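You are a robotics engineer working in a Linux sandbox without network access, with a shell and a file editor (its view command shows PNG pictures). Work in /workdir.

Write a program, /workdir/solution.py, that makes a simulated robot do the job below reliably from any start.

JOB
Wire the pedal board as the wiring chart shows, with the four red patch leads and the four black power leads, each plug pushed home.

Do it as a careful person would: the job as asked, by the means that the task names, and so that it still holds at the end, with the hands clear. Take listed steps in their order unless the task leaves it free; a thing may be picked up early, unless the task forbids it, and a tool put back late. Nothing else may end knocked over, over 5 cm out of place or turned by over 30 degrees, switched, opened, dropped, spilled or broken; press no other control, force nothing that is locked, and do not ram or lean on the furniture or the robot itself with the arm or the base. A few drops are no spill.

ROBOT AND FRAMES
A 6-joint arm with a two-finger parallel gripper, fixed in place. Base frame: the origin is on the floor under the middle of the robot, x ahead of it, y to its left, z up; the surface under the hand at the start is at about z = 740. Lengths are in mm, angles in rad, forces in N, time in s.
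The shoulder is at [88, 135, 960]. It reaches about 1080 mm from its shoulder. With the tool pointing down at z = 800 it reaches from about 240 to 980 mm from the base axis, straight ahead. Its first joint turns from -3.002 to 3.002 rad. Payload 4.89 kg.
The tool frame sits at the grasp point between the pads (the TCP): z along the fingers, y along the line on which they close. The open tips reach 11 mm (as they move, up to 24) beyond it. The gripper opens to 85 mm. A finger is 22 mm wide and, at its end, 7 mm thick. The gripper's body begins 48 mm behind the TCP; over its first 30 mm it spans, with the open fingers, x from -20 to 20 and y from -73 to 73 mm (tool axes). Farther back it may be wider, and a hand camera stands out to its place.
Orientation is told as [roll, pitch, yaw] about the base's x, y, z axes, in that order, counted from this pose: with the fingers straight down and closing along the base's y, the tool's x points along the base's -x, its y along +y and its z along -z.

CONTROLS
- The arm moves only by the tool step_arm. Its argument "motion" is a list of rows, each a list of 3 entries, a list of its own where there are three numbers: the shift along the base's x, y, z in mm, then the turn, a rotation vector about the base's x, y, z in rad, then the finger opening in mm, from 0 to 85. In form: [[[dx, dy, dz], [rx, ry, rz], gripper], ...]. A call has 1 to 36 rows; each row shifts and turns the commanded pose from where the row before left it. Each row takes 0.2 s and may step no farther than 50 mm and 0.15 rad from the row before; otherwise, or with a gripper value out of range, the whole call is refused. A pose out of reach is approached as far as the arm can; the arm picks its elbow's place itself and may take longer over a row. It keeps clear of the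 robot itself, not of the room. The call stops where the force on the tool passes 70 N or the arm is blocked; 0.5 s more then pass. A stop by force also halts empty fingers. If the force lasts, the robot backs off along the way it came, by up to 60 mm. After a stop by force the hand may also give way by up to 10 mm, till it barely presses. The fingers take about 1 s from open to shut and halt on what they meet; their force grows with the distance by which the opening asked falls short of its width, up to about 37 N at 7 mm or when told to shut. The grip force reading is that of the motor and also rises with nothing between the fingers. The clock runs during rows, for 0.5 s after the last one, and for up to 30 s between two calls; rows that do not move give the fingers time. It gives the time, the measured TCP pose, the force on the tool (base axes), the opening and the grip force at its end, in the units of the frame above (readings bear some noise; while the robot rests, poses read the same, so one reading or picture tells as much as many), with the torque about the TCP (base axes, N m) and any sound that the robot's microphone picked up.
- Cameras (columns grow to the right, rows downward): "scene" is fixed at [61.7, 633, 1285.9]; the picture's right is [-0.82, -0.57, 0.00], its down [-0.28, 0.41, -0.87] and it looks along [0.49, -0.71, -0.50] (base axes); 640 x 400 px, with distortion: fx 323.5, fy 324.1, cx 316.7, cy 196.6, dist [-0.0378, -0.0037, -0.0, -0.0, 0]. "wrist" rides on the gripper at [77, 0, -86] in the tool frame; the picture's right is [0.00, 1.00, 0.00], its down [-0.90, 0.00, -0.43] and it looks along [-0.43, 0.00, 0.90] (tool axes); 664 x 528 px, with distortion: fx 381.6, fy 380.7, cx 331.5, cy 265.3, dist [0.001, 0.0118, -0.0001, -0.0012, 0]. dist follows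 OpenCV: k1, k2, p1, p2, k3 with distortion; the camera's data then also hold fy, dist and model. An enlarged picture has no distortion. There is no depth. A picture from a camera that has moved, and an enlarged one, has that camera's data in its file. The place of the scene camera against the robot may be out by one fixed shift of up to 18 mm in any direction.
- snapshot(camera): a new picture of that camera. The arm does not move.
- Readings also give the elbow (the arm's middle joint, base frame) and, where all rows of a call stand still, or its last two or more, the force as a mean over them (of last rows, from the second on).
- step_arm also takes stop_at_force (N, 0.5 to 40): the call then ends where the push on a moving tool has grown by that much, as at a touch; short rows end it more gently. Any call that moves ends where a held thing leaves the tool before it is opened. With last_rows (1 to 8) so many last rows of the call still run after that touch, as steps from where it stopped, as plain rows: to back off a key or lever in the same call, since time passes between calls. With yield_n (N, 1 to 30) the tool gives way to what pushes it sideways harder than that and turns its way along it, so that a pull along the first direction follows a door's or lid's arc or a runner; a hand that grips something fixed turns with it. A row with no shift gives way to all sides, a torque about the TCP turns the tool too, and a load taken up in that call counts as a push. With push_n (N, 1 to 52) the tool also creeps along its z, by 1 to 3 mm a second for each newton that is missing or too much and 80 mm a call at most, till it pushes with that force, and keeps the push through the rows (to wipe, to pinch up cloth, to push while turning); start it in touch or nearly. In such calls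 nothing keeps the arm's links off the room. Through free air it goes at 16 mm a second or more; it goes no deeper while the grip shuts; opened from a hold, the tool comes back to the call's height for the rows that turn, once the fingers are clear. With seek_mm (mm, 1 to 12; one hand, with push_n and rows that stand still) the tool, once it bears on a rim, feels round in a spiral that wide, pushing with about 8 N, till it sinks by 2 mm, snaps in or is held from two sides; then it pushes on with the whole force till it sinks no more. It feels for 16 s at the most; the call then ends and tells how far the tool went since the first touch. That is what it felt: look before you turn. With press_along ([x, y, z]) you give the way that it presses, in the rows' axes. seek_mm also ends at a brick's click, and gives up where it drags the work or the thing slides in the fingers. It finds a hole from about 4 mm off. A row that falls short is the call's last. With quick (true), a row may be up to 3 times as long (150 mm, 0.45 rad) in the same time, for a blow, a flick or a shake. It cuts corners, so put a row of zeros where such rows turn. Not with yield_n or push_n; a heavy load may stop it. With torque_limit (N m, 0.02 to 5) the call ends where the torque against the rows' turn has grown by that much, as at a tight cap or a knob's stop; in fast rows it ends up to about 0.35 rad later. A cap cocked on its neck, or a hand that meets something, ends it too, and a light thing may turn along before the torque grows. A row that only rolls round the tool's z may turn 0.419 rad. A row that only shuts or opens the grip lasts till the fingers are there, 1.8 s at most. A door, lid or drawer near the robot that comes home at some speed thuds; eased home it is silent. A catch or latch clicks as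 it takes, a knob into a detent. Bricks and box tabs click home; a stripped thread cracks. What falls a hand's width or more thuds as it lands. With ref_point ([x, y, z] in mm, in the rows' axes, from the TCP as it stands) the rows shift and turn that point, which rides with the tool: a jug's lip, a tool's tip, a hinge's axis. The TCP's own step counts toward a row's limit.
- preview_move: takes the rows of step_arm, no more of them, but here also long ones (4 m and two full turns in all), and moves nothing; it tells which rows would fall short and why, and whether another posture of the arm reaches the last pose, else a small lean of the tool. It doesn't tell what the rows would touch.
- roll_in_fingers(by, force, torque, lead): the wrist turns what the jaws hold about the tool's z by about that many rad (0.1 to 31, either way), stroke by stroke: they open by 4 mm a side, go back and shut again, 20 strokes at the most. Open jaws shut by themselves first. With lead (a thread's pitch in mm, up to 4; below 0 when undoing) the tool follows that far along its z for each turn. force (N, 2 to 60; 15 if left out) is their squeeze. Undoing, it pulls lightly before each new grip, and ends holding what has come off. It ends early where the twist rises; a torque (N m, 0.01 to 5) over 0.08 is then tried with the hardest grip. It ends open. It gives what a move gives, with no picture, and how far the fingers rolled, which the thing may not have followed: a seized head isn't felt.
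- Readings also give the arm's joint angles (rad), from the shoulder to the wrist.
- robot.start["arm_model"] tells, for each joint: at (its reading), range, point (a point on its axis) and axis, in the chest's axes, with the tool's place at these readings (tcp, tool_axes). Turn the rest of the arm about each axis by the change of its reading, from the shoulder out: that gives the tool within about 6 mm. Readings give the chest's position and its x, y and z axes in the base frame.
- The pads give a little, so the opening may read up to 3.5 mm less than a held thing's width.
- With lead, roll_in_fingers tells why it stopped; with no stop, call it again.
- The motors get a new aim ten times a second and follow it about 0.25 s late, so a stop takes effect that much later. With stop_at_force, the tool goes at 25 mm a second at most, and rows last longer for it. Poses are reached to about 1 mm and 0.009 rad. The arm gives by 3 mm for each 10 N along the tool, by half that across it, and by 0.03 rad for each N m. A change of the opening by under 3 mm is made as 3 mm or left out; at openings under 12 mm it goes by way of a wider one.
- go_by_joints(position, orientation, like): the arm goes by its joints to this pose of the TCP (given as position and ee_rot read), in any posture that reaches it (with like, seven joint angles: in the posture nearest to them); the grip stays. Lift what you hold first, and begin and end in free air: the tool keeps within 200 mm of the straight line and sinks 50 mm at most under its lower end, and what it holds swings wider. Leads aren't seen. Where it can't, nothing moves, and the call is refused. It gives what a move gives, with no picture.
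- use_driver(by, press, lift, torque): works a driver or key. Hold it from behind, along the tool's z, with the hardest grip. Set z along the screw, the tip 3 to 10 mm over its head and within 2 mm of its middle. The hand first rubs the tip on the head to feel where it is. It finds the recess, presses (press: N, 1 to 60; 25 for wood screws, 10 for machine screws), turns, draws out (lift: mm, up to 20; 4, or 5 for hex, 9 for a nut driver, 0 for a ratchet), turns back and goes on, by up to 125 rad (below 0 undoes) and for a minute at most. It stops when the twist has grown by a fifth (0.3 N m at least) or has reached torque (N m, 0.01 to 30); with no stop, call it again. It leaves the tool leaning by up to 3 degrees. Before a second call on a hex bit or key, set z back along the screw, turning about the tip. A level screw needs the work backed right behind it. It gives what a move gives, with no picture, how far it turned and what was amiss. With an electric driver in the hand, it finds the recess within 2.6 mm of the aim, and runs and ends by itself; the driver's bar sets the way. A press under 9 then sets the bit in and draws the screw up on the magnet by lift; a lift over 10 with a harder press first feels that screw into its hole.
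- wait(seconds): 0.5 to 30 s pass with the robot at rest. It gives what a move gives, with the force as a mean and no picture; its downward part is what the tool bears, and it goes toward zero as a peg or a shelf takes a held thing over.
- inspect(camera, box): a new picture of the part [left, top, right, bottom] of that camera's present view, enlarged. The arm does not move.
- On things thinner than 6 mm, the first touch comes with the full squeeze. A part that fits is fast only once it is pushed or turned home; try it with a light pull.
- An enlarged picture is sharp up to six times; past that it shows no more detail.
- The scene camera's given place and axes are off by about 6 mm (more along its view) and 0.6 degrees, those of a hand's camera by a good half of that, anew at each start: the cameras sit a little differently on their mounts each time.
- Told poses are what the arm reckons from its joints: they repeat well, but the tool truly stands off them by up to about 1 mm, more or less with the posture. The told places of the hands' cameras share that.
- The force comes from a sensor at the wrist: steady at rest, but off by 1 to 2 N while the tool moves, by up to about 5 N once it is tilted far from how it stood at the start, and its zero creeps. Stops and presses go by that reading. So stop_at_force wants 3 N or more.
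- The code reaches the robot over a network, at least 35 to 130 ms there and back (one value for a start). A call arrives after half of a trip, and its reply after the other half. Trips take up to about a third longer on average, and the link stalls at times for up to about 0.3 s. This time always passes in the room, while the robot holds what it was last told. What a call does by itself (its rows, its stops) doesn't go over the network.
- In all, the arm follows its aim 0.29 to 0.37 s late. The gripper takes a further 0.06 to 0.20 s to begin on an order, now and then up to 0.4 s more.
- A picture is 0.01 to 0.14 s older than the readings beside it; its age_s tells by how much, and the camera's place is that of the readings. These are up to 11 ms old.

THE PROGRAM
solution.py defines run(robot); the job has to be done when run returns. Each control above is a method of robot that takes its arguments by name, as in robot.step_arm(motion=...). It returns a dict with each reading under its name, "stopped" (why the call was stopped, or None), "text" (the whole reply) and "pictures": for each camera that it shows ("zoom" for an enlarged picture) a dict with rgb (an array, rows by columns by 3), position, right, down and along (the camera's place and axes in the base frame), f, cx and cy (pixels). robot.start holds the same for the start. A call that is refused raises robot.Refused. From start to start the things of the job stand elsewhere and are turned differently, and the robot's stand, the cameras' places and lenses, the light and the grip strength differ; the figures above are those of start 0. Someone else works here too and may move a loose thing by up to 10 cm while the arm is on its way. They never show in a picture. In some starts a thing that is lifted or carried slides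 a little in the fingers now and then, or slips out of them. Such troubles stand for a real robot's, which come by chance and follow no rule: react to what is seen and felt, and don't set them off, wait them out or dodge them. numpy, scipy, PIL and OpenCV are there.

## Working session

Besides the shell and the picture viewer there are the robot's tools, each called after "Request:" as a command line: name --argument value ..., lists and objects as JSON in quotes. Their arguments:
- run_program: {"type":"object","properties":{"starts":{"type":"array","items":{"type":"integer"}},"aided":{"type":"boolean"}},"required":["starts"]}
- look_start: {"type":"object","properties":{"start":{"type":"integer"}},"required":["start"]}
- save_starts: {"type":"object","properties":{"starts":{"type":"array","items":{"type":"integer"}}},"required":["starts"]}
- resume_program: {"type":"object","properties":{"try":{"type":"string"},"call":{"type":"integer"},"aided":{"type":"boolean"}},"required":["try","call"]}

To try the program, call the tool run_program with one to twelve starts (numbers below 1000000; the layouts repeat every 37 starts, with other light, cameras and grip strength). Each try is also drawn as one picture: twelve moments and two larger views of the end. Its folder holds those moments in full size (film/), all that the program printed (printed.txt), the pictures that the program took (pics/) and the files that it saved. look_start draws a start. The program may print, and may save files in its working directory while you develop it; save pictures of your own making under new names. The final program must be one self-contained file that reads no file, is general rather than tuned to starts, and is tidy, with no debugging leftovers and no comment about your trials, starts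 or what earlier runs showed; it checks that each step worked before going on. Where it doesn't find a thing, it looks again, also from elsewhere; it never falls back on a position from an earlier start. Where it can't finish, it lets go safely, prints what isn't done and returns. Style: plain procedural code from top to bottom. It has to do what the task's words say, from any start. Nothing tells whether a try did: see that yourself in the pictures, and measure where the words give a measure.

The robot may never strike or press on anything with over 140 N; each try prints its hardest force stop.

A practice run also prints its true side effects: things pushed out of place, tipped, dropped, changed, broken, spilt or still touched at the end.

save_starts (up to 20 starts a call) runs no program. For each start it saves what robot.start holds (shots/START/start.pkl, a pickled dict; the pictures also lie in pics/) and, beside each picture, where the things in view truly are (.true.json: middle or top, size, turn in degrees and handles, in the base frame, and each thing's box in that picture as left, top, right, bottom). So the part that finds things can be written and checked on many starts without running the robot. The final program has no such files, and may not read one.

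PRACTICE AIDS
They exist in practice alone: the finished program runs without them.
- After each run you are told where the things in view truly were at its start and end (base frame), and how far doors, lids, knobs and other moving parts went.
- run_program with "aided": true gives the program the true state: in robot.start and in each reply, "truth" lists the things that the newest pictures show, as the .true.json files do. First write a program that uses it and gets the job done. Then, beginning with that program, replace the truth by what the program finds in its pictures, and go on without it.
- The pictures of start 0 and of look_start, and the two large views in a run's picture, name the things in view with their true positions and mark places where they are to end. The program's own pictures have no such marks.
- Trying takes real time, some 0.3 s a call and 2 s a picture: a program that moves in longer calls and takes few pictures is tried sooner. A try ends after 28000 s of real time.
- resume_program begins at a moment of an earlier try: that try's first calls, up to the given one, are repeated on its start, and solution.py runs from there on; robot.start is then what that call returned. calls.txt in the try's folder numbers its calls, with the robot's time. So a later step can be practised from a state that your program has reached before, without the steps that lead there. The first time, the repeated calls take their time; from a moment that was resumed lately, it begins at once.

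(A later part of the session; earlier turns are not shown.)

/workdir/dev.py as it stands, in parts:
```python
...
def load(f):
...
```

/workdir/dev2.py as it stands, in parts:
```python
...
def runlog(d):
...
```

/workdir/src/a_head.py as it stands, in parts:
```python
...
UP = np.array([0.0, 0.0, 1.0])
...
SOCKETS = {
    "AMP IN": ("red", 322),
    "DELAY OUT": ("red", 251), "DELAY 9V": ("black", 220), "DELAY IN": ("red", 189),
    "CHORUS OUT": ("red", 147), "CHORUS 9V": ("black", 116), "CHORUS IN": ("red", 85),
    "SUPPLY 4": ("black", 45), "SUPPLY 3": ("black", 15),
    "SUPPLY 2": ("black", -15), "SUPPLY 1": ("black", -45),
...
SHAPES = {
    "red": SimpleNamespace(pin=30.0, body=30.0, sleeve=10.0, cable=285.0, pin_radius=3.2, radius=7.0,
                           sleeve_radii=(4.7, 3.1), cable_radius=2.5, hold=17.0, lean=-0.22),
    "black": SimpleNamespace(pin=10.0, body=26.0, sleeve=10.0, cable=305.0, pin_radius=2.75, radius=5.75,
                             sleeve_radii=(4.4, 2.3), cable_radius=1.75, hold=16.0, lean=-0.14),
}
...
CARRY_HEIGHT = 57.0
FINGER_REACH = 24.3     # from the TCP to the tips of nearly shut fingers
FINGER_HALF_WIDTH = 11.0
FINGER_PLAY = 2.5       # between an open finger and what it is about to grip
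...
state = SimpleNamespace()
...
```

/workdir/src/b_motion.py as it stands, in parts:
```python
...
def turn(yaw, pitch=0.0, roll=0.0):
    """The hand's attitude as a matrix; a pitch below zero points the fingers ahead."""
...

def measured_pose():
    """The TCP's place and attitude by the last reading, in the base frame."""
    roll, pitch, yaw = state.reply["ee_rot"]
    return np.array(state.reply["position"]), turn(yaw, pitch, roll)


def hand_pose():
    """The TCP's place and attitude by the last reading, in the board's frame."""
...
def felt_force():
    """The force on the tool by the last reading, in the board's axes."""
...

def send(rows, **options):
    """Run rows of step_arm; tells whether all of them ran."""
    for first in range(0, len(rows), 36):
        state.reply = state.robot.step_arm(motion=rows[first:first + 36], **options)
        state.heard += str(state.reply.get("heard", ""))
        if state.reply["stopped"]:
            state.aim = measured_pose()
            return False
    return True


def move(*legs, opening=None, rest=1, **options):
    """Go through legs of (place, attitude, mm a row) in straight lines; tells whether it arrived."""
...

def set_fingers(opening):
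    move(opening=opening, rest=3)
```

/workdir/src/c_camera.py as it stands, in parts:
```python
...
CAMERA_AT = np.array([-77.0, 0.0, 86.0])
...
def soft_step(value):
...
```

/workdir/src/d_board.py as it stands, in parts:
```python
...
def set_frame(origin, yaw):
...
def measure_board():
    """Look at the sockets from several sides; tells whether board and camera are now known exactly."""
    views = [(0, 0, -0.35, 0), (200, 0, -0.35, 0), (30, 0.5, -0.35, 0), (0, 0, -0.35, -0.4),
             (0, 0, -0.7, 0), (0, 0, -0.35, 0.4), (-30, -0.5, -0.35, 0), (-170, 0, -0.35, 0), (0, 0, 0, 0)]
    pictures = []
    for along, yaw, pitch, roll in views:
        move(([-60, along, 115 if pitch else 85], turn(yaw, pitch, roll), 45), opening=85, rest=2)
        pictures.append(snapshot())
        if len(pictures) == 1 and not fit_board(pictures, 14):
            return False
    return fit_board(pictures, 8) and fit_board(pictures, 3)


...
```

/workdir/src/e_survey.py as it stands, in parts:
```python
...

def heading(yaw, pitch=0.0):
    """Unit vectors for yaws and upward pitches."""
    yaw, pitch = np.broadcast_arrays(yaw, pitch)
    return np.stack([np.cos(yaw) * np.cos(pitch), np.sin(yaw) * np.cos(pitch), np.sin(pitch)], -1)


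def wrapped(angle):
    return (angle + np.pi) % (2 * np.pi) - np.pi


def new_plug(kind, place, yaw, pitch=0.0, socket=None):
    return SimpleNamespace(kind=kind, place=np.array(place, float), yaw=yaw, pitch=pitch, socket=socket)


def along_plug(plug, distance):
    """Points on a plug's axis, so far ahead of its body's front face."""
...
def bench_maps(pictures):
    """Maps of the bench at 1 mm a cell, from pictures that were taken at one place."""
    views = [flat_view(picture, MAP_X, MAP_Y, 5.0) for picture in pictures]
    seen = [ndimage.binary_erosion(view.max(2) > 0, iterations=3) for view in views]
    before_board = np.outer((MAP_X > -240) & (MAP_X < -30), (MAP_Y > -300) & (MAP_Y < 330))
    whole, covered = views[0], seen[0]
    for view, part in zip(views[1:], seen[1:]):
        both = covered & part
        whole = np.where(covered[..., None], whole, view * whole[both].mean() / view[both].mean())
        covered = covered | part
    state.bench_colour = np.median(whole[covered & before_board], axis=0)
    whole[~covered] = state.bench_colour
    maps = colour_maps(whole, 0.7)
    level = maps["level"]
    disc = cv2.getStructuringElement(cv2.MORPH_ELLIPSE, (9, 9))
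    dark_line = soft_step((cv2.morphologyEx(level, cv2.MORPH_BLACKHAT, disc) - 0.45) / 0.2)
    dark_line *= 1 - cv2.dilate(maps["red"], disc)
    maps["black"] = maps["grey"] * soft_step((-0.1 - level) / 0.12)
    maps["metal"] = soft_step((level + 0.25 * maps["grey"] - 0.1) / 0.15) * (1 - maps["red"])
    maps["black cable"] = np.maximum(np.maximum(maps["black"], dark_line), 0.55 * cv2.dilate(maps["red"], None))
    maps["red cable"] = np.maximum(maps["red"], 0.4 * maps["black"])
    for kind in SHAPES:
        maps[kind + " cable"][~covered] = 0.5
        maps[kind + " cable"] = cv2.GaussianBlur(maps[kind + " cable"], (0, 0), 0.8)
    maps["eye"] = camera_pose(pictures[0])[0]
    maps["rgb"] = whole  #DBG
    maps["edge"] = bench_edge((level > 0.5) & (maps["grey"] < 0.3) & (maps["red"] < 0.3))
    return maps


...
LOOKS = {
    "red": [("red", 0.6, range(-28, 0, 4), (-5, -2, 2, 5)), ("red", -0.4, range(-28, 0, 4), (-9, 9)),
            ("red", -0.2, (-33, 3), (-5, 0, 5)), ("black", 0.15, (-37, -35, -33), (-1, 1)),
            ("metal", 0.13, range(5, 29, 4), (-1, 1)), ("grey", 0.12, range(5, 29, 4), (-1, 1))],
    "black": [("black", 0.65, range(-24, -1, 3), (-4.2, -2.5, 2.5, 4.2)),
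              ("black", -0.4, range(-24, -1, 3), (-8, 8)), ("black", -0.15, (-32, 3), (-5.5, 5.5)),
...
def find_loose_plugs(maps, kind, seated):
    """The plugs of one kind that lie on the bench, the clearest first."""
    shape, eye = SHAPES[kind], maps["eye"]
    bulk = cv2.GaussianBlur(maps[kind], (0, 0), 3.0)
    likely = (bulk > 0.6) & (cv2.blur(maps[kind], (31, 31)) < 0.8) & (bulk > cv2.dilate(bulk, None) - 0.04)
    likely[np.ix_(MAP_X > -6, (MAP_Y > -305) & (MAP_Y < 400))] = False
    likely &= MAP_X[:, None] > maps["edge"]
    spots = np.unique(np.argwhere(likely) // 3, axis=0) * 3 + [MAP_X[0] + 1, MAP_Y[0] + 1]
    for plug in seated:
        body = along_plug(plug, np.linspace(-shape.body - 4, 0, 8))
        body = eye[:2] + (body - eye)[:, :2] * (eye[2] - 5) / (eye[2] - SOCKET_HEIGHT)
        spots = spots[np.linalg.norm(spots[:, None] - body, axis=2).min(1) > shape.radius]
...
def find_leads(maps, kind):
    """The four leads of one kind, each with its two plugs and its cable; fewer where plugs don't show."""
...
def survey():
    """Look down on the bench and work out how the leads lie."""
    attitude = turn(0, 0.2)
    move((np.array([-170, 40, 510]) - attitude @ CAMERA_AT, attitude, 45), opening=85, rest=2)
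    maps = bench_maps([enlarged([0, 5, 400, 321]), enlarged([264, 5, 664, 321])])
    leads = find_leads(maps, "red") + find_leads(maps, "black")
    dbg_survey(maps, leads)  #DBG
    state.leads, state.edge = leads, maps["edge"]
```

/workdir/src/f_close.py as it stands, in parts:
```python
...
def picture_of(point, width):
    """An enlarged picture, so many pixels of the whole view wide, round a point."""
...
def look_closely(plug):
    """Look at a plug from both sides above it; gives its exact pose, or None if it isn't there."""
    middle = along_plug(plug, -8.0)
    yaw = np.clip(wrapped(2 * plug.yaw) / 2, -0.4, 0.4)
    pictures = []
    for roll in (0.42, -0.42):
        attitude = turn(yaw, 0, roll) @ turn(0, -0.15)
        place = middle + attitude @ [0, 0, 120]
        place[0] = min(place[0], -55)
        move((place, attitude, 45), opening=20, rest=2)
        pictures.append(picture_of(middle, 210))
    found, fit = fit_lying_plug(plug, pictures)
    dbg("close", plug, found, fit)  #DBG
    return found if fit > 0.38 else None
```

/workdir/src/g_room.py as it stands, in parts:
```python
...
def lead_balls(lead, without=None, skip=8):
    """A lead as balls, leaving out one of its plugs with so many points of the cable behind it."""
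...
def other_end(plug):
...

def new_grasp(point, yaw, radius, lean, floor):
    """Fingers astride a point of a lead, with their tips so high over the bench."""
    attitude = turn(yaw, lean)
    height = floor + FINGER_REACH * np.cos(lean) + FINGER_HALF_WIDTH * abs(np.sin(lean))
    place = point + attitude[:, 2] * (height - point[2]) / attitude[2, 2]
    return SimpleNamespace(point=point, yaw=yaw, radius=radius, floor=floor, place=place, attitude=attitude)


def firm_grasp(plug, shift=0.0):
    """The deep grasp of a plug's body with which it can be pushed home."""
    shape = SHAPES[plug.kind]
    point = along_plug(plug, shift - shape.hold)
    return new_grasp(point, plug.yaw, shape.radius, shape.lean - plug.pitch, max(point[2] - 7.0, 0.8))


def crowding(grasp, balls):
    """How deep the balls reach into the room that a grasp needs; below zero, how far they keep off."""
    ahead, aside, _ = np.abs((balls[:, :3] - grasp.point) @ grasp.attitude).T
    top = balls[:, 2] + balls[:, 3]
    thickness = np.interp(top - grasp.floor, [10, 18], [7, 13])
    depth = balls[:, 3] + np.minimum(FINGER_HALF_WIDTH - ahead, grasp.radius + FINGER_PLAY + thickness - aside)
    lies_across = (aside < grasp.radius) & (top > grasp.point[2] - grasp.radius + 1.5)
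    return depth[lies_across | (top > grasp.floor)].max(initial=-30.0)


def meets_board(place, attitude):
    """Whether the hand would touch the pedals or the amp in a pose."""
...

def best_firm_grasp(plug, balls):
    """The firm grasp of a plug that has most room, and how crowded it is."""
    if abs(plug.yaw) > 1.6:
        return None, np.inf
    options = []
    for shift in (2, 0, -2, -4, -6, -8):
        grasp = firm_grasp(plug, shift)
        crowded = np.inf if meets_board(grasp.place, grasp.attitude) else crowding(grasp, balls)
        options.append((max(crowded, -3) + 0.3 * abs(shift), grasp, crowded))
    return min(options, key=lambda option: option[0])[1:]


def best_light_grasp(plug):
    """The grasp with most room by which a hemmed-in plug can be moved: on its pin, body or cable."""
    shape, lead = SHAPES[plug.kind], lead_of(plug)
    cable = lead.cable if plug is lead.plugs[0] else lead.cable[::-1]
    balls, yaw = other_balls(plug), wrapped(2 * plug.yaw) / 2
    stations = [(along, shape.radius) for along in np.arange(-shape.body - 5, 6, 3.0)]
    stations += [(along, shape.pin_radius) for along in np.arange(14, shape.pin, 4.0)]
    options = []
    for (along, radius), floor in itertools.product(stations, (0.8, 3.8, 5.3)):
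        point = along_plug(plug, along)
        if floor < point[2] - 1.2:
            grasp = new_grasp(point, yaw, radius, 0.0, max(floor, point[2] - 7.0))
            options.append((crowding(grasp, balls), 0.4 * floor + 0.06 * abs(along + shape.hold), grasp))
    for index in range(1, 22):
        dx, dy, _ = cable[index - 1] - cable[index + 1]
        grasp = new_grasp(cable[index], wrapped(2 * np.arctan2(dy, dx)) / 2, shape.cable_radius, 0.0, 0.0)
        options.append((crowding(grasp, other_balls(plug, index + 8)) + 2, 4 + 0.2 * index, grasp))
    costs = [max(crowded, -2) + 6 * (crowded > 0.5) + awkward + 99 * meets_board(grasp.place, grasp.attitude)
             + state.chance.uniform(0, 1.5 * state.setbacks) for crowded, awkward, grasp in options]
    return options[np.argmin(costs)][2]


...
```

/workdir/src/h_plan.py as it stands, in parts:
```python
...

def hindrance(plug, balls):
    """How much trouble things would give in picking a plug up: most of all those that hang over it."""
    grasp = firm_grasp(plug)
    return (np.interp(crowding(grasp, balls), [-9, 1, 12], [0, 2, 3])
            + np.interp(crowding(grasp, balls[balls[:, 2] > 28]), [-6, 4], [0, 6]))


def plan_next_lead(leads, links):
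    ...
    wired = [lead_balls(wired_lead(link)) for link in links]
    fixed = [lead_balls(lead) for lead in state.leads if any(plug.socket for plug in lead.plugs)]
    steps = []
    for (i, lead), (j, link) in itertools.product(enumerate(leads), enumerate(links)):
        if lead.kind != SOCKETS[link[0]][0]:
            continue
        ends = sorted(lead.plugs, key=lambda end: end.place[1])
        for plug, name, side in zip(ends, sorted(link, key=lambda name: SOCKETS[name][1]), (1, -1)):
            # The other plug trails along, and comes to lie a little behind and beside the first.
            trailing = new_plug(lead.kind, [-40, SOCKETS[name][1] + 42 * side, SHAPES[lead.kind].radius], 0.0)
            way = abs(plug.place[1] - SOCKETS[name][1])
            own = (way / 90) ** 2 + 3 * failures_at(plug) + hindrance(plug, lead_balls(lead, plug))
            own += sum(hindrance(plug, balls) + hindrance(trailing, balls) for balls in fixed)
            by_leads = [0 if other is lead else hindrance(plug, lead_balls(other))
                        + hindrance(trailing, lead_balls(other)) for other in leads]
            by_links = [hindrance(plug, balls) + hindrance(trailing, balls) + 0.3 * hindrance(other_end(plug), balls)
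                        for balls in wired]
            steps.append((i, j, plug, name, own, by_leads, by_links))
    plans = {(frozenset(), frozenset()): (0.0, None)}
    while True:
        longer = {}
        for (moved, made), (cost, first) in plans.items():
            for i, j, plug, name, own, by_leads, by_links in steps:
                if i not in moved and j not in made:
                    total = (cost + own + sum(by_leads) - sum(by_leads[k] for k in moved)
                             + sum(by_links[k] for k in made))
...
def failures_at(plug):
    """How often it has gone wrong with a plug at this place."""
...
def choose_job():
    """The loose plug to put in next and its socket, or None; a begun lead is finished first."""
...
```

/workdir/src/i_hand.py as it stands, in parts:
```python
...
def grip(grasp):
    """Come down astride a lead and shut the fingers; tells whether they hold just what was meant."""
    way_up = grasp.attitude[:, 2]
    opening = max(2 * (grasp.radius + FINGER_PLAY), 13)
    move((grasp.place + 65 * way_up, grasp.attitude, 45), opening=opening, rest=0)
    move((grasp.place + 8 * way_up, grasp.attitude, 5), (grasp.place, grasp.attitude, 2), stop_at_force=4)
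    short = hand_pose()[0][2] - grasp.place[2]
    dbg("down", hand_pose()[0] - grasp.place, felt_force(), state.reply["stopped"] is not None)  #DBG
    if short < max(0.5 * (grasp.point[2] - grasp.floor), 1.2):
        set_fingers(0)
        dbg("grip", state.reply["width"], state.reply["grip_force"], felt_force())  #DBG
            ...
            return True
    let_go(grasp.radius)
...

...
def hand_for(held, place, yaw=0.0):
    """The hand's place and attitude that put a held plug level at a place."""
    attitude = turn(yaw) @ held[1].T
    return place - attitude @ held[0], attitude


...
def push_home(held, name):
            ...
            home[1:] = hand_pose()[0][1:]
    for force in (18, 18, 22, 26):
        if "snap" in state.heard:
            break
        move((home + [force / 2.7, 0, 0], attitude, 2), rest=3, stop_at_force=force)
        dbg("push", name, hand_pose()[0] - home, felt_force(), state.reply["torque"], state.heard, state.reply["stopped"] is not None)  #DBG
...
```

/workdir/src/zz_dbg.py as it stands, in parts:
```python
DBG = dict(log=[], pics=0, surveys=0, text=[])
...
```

View /tmp/m.png

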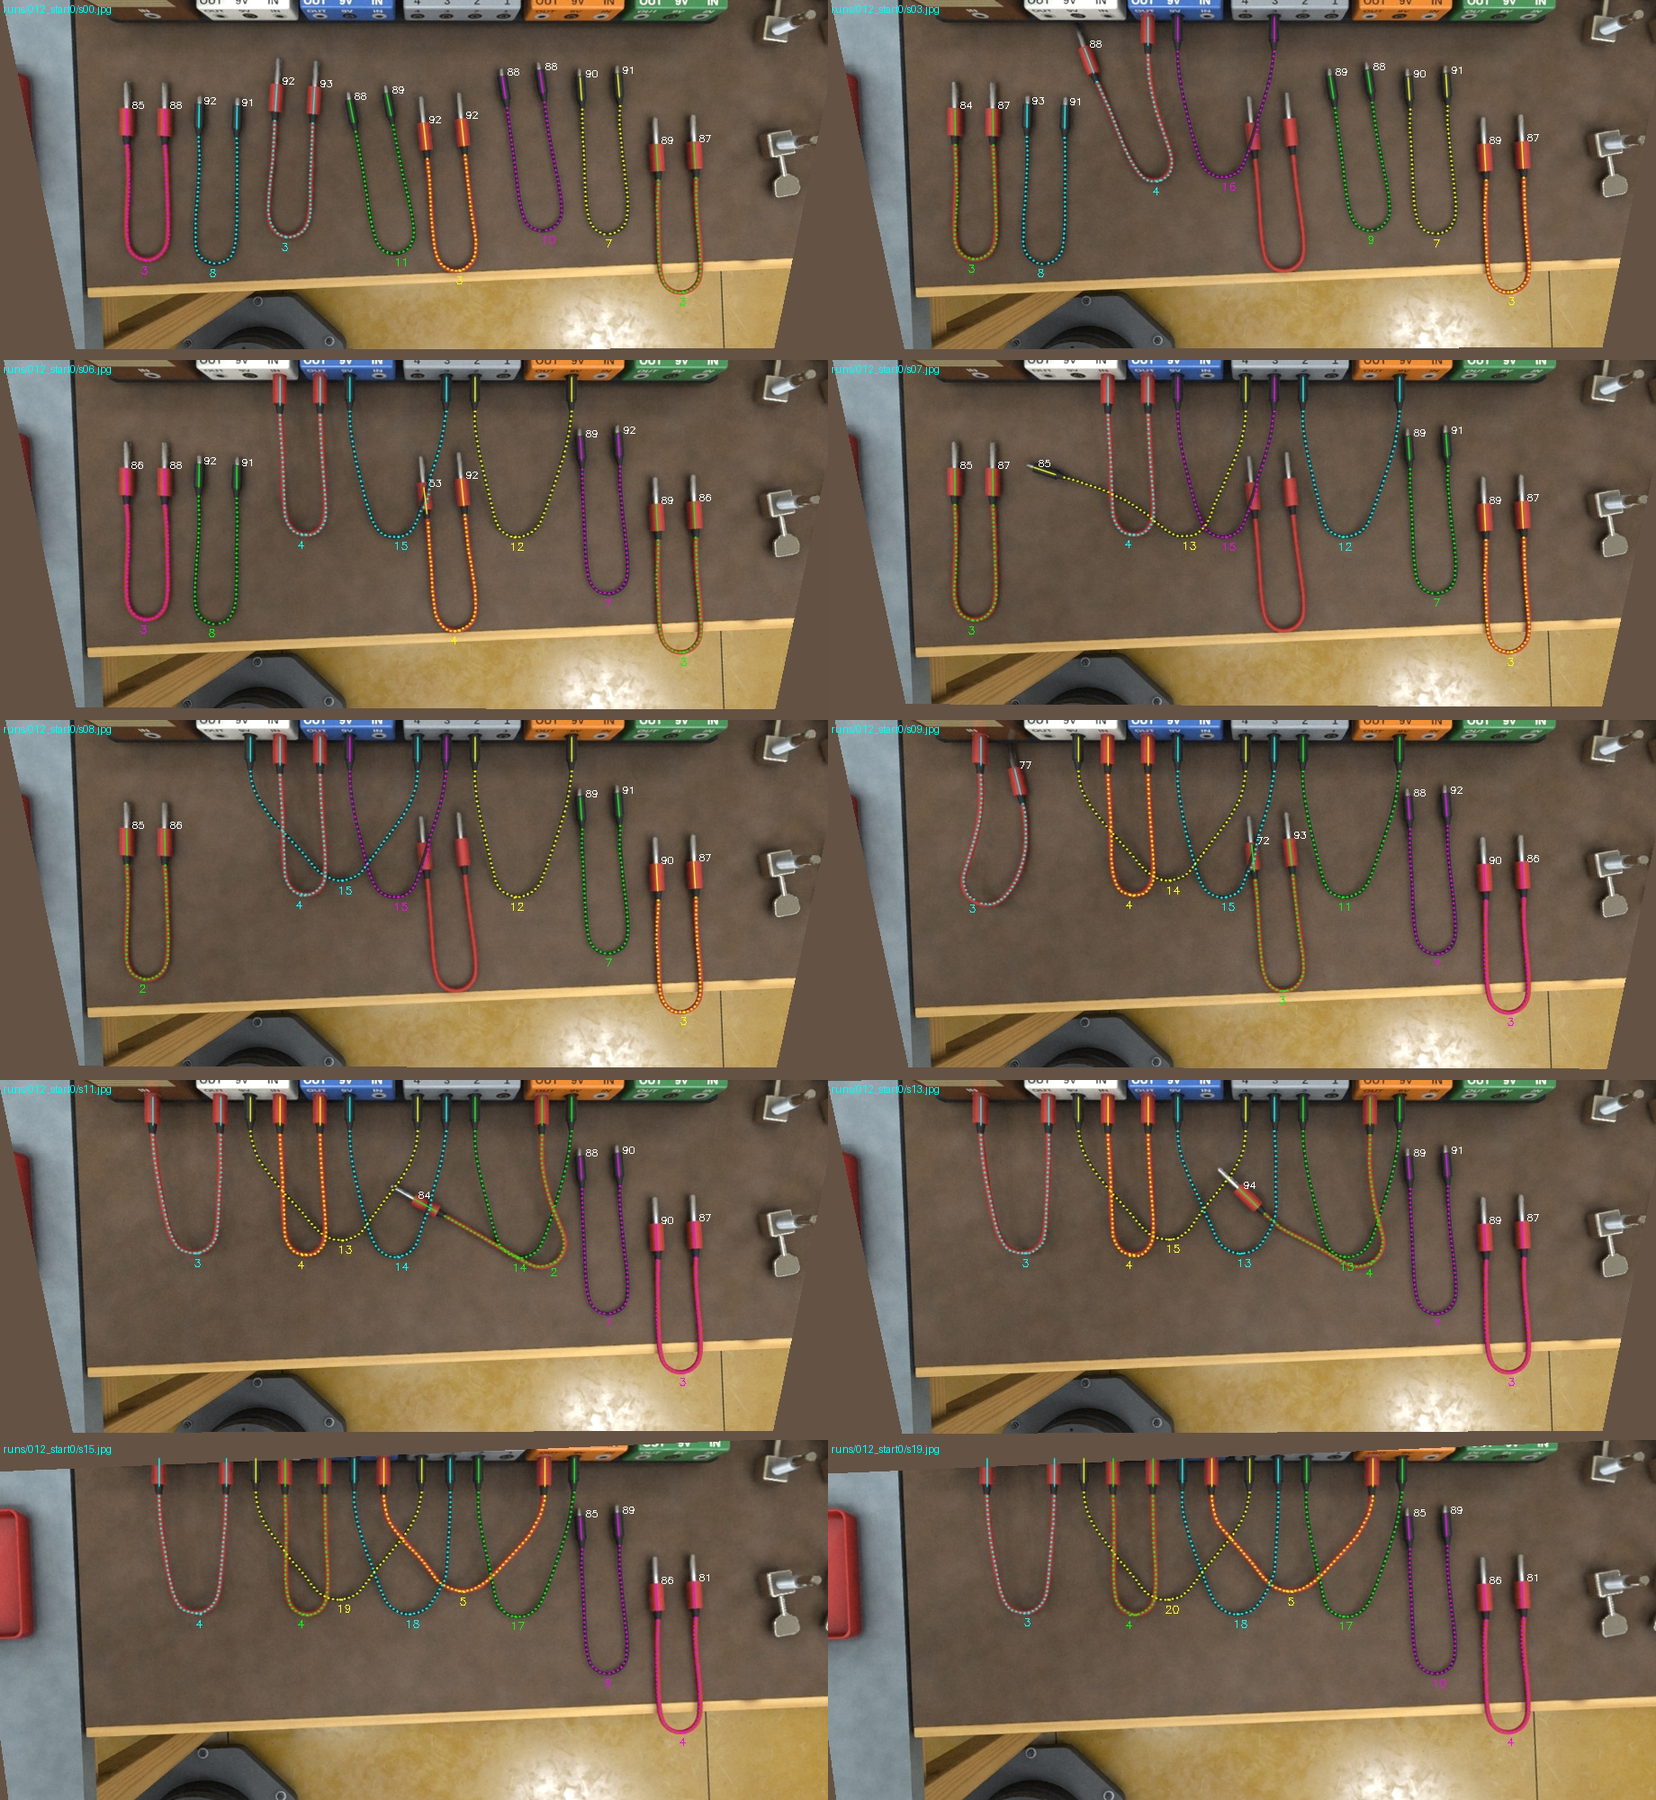

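```bash
cd /workdir && python - <<'EOF'
import re
def sub(f,a,b):
    s=open(f).read()
    assert a in s,(f,a)
    open(f,'w').write(s.replace(a,b))
f='src/b_motion.py'
sub(f,'''def send(rows, **options):''','''def in_reach(place, attitude):
    """Whether the arm gets the hand into a pose without stretching out fully."""
    up = state.axes @ attitude[:, 2]
    wrist = state.origin + state.axes @ place + ARM.hand * up - ARM.foot
    side = heading(np.arctan2(wrist[1], wrist[0]) + np.arccos(ARM.offset / np.hypot(*wrist[:2])))
    link = np.cross(side, up)
    return np.linalg.norm(wrist - ARM.offset * side - ARM.wrist * link / np.linalg.norm(link)) < ARM.span - 12


def send(rows, **options):''')
sub(f,'''        if state.reply["stopped"]:
''','''        if state.reply["stopped"] or "out of reach" in state.reply["text"]:
''')
sub(f,'''def set_fingers(opening):''','''def go(place, attitude, opening):
    """Go to a pose in free air, and bring the reckoned aim in line with where the hand comes to rest."""
    move((place, attitude, 45), opening=opening, rest=2)
    (aim, facing), (place, attitude) = state.aim, measured_pose()
    swing = Rotation.from_matrix(attitude @ facing.T).as_rotvec()
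    share = 1.0 if np.linalg.norm(place - aim) > 2 or np.linalg.norm(swing) > 0.02 else 0.35
    state.aim = aim + share * (place - aim), Rotation.from_rotvec(share * swing).as_matrix() @ facing


def set_fingers(opening):''')
sub(f,'''def measured_pose():''','''def heading(yaw, pitch=0.0):
    """Unit vectors for yaws and upward pitches."""
    yaw, pitch = np.broadcast_arrays(yaw, pitch)
    return np.stack([np.cos(yaw) * np.cos(pitch), np.sin(yaw) * np.cos(pitch), np.sin(pitch)], -1)


def wrapped(angle):
    return (angle + np.pi) % (2 * np.pi) - np.pi


def measured_pose():''')
f='src/e_survey.py'
s=open(f).read();s=s[:s.index('def heading')]+s[s.index('def new_plug'):];open(f,'w').write(s)
sub('src/a_head.py','FINGER_REACH =','''ARM = SimpleNamespace(foot=(60.0, 0.0, 960.0), offset=134.0, span=817.0, wrist=100.0, hand=242.0)
FINGER_REACH =''')
sub('src/d_board.py','''move(([-60, along, 115 if pitch else 85], turn(yaw, pitch, roll), 45), opening=85, rest=2)''','''go([-60, along, 115 if pitch else 85], turn(yaw, pitch, roll), 85)''')
sub(f,'''    move((np.array([-170, 40, 510]) - attitude @ CAMERA_AT, attitude, 45), opening=85, rest=2)''','''    go(np.array([-170, 40, 510]) - attitude @ CAMERA_AT, attitude, 85)''')
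sub(f,'''    maps["black cable"] =''','''    # A plug's body goes on under a cable of the other colour that lies across it.
    dark = soft_step((0.1 - level) / 0.15)
    maps["red body"] = np.maximum(maps["red"], dark * cv2.morphologyEx(maps["red"], cv2.MORPH_CLOSE, disc))
    maps["red body"] = np.maximum(maps["red body"], 0.7 * cv2.dilate(maps["black"], None) * cv2.dilate(maps["red"], disc))
    maps["black body"] = np.maximum(maps["black"], 0.7 * cv2.dilate(maps["red"], None) * cv2.dilate(maps["black"], disc))
    maps["black cable"] =''')
sub(f,'''[("red", 0.6,''','''[("red body", 0.6,''')
sub(f,'''[("black", 0.65,''','''[("black body", 0.65,''')
sub(f,'''cv2.GaussianBlur(maps[kind], (0, 0), 3.0)''','''cv2.GaussianBlur(maps[kind + " body"], (0, 0), 3.0)''')
f='src/f_close.py'
s=open(f).read();i=s.index('    pictures = []\n    for roll in');j=s.index('    found, fit = fit_lying')
s=s[:i]+'''    pictures, roll = [], 0.42
    for _ in range(2):
        for tilt in np.arange(0, 0.6, 0.04):
            attitude = turn(yaw, 0, roll - tilt) @ turn(0, -0.15 - 0.7 * tilt)
            place = middle + attitude @ [0, 0, 120]
            place[0] = min(place[0], -55)
            if in_reach(place, attitude):
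                break
        go(place, attitude, 20)
        pictures.append(picture_of(middle, 210))
        roll = min(-0.42, roll - tilt - 0.65)
'''+s[j:]
open(f,'w').write(s)

f='src/g_room.py'
s=open(f).read();i=s.index('def new_grasp');j=s.index('def crowding')
s=s[:i]+'''def new_grasp(point, yaw, radius, lean, floor):
    """Fingers astride a point of a lead, their tips so high over the bench; far out they lean toward the arm."""
    inward = (ARM.foot - state.origin - state.axes @ point)[:2] @ (state.axes @ turn(yaw))[:2, :2] * [1, 0.3]
    inward /= np.linalg.norm(inward)
    for tilt in np.arange(0, 0.6, 0.04):
        attitude = turn(yaw, 0, -tilt * inward[1]) @ turn(0, lean + tilt * inward[0])
        height = floor + np.abs(attitude[2]) @ [FINGER_HALF_WIDTH, radius + FINGER_PLAY + 7, FINGER_REACH]
        place = point + attitude[:, 2] * (height - point[2]) / attitude[2, 2]
        if in_reach(place, attitude) and in_reach(place + 55 * UP, attitude):
            break
    return SimpleNamespace(point=point, radius=radius, floor=floor, place=place, attitude=attitude, tilt=tilt,
                           entry=np.zeros(3))


def firm_grasp(plug, shift=0.0):
    """The deep grasp of a plug's body with which it can be pushed home."""
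    shape = SHAPES[plug.kind]
    point = along_plug(plug, shift - shape.hold)
    return new_grasp(point, plug.yaw, shape.radius, shape.lean - plug.pitch, max(point[2] - 8.0, 0.7))


'''+s[j:]
i=s.index('def best_firm_grasp');j=s.index('def best_light_grasp')
s=s[:i]+'''def best_firm_grasp(plug, balls):
    """The firm grasp with most room, and how crowded it is. The fingers may come down
    farther along the plug and sweep cables off it on their way to the grasp."""
    grasps = {shift: firm_grasp(plug, shift) for shift in range(-28, 30, 2)}
    crowded = {shift: np.inf if meets_board(grasp.place, grasp.attitude) else crowding(grasp, balls)
               for shift, grasp in grasps.items()}
    options = []
    for shift, entry in itertools.product(range(-8, 3, 2), grasps):
        depth = max(crowded[entry], crowding(grasps[shift], balls[balls[:, 3] > 3]))
        if crowded[shift] < np.inf and abs(plug.yaw) < 1.6:
            options.append((max(depth, -3) + 0.3 * abs(shift) + 0.2 * abs(entry - shift), depth, shift, entry))
    _, depth, shift, entry = min(options, default=(0, np.inf, 0, 0))
    grasps[shift].entry = (entry - shift) * heading(plug.yaw)
    return grasps[shift], depth


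'''+s[j:]
open(f,'w').write(s)

f='src/h_plan.py'
s=open(f).read();i=s.index('            # The other plug trails');j=s.index('            own += sum(')
s=s[:i]+'''            trailing = trailing_plug(other_end(plug), name, side)
            way = abs(plug.place[1] - SOCKETS[name][1])
            own = (way / 110) ** 2 + 5 * firm_grasp(plug).tilt + 3 * failures_at(plug)
            own += hindrance(plug, lead_balls(lead, plug)) + abs(trailing.place[1] - other_end(plug).place[1]) / 25
'''+s[j:]
s=s.replace('''            by_links = [hindrance(plug, balls) + hindrance(trailing, balls) + 0.3 * hindrance(other_end(plug), balls)
                        for balls in wired]
''','''            by_links = [hindrance(plug, balls) + hindrance(trailing, balls) for balls in wired]
''')
s=s.replace('''def hindrance(''','''def trailing_plug(plug, name, side):
    """About where a plug comes to lie once the other end of its lead is in a socket: it swings outward."""
    gap = max((plug.place[1] - SOCKETS[name][1]) * side + 10, 25)
    x = max(plug.place[0], -30 - 0.004 * gap ** 2)
    return new_plug(plug.kind, [x, SOCKETS[name][1] + gap * side, plug.place[2]], side * min(gap / 160, 1.25))


def hindrance(''')
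open(f,'w').write(s)

f='src/i_hand.py'
sub(f,'''    way_up = grasp.attitude[:, 2]
    opening = max(2 * (grasp.radius + FINGER_PLAY), 13)
    move((grasp.place + 65 * way_up, grasp.attitude, 45), opening=opening, rest=0)
    move((grasp.place + 8 * way_up, grasp.attitude, 5), (grasp.place, grasp.attitude, 2), stop_at_force=4)
    short = hand_pose()[0][2] - grasp.place[2]
    dbg("down", hand_pose()[0] - grasp.place, felt_force(), state.reply["stopped"] is not None)  #DBG
    if short < max(0.5 * (grasp.point[2] - grasp.floor), 1.2):
''','''    attitude, entry = grasp.attitude, grasp.place + grasp.entry
    opening = max(2 * (grasp.radius + FINGER_PLAY), 13)
    move((entry + 70 * attitude[:, 2], attitude, 45), opening=opening, rest=0)
    move((entry + 8 * attitude[:, 2], attitude, 5), (entry, attitude, 2), stop_at_force=4)
    short = hand_pose()[0][2] - grasp.place[2]
    dbg("down", grasp.tilt, grasp.entry, hand_pose()[0] - entry, felt_force(), state.reply["stopped"] is not None)  #DBG
    down = short < max(0.5 * (grasp.point[2] - grasp.floor), 1.2)
    if down and grasp.entry.any():
        lift = (short + 0.5) * bool(state.reply["stopped"]) * UP
        down = move((entry + lift, attitude, 2), (grasp.place + lift, attitude, 3), stop_at_force=4)
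    if down:
''')
sub(f,'''    attitude = turn(yaw) @ held[1].T
    return place - attitude @ held[0], attitude
''','''    for roll in np.arange(0, -0.5, -0.03):
        attitude = turn(yaw, 0, roll) @ held[1].T
        if in_reach(place - attitude @ held[0] + [5, 0, 0], attitude):
            break
    return place - attitude @ held[0], attitude
''')
sub(f,'''put a held plug level at a place."""''','''put a held plug level at a place; far out it rolls toward the arm."""''')
sub(f,'''    for force in (18, 18, 22, 26):
        if "snap" in state.heard:
            break
''','''    for force in (19, 19, 21, 24, 27):
        if "snap" in state.heard and felt_force()[0] < -7:
            break
''')
EOF
cat > /tmp/t.py <<'EOF'
exec(open('/workdir/dev2.py').read())
def dbg(*a):pass
state.failures=[];state.setbacks=0;state.chance=np.random.default_rng(0)
d='runs/012_start0'
log,zs=runlog(d)
for e in log:
    if e[1]=='SURVEY' and e[2]<15:
        S=e[-1];state.leads=S.old;state.filled=S.filled;state.edge=S.edge
        t=time.time()
        maps=bench_maps([load(f) for f in zs[e[0]-2:e[0]]])
        state.leads=find_leads(maps,'red')+find_leads(maps,'black');t1=time.time()
        j=choose_job()
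        print(e[2],len(state.leads),[round(p.likeness*100) for l in state.leads for p in l.plugs if not p.socket],j[0].place,j[1],'%.1f %.1f'%(t1-t,time.time()-t1))
set_frame([0,0,0],0)
for k in range(0,40,5): print(k,in_reach(np.array([637.7-k*.67,-605.3+k*.74,936.4]),turn(.108,-.037,.298)),end=' ')
EOF
python /tmp/t.py; ./build.sh
```

```text
0 8 [93, 92, 92, 92, 89, 87, 88, 85, 92, 91, 91, 90, 89, 88, 88, 88] [-64.98 201.15   7.  ] DELAY IN 2.0 0.8
1 8 [93, 92, 93, 92, 90, 87, 88, 86, 86, 92, 91, 91, 90, 89, 89] [-44.7   53.38   5.75] SUPPLY 3 1.8 0.0
2 8 [93, 92, 92, 85, 90, 87, 88, 87, 92, 91, 91, 89, 90, 89] [-64.54 201.62   7.  ] DELAY IN 1.6 0.4
3 8 [88, 92, 83, 89, 87, 87, 84, 93, 91, 91, 90, 89, 88] [-24.36 223.87   7.  ] DELAY IN 1.8 0.0
4 8 [92, 85, 90, 87, 87, 86, 92, 91, 91, 90, 88, 87] [-55.45 -48.3    5.75] SUPPLY 1 1.6 0.3
5 8 [92, 85, 90, 87, 87, 85, 89, 92, 91, 90, 76] [-49.37 -38.94   5.75] SUPPLY 2 1.7 0.0
6 8 [92, 84, 89, 86, 88, 86, 92, 91, 92, 89] [-102.89   -2.73    7.  ] PHASE OUT 1.8 0.2
7 8 [92, 83, 89, 87, 87, 85, 85, 91, 89] [-89.81 280.7    5.75] DELAY 9V 1.6 0.0
8 8 [92, 85, 90, 87, 86, 85, 91, 89] [-102.66   -2.65    7.  ] PHASE OUT 1.6 0.1
9 8 [77, 93, 84, 90, 86, 92, 88] [-25.11 301.19   7.  ] DELAY OUT 1.5 0.0
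10 8 [92, 85, 90, 87, 90, 89] [ -53.02 -176.8     5.75] DRIVE 9V 1.5 0.1
11 8 [89, 90, 87, 90, 88] [-102.54   49.86    7.  ] CHORUS IN 1.9 0.0
12 8 [92, 91, 86, 91, 88] [-122.25   39.09    7.  ] CHORUS IN 1.7 0.0
13 8 [94, 89, 87, 91, 89] [-91.43  52.99   7.  ] CHORUS IN 1.9 0.0
14 8 [89, 87, 89, 88] [ -53.04 -176.31    5.75] DRIVE 9V 1.8 0.0
0 False 5 False 10 False 15 True 20 True 25 True 30 True 35 True 1063 solution.py
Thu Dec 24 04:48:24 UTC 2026
```

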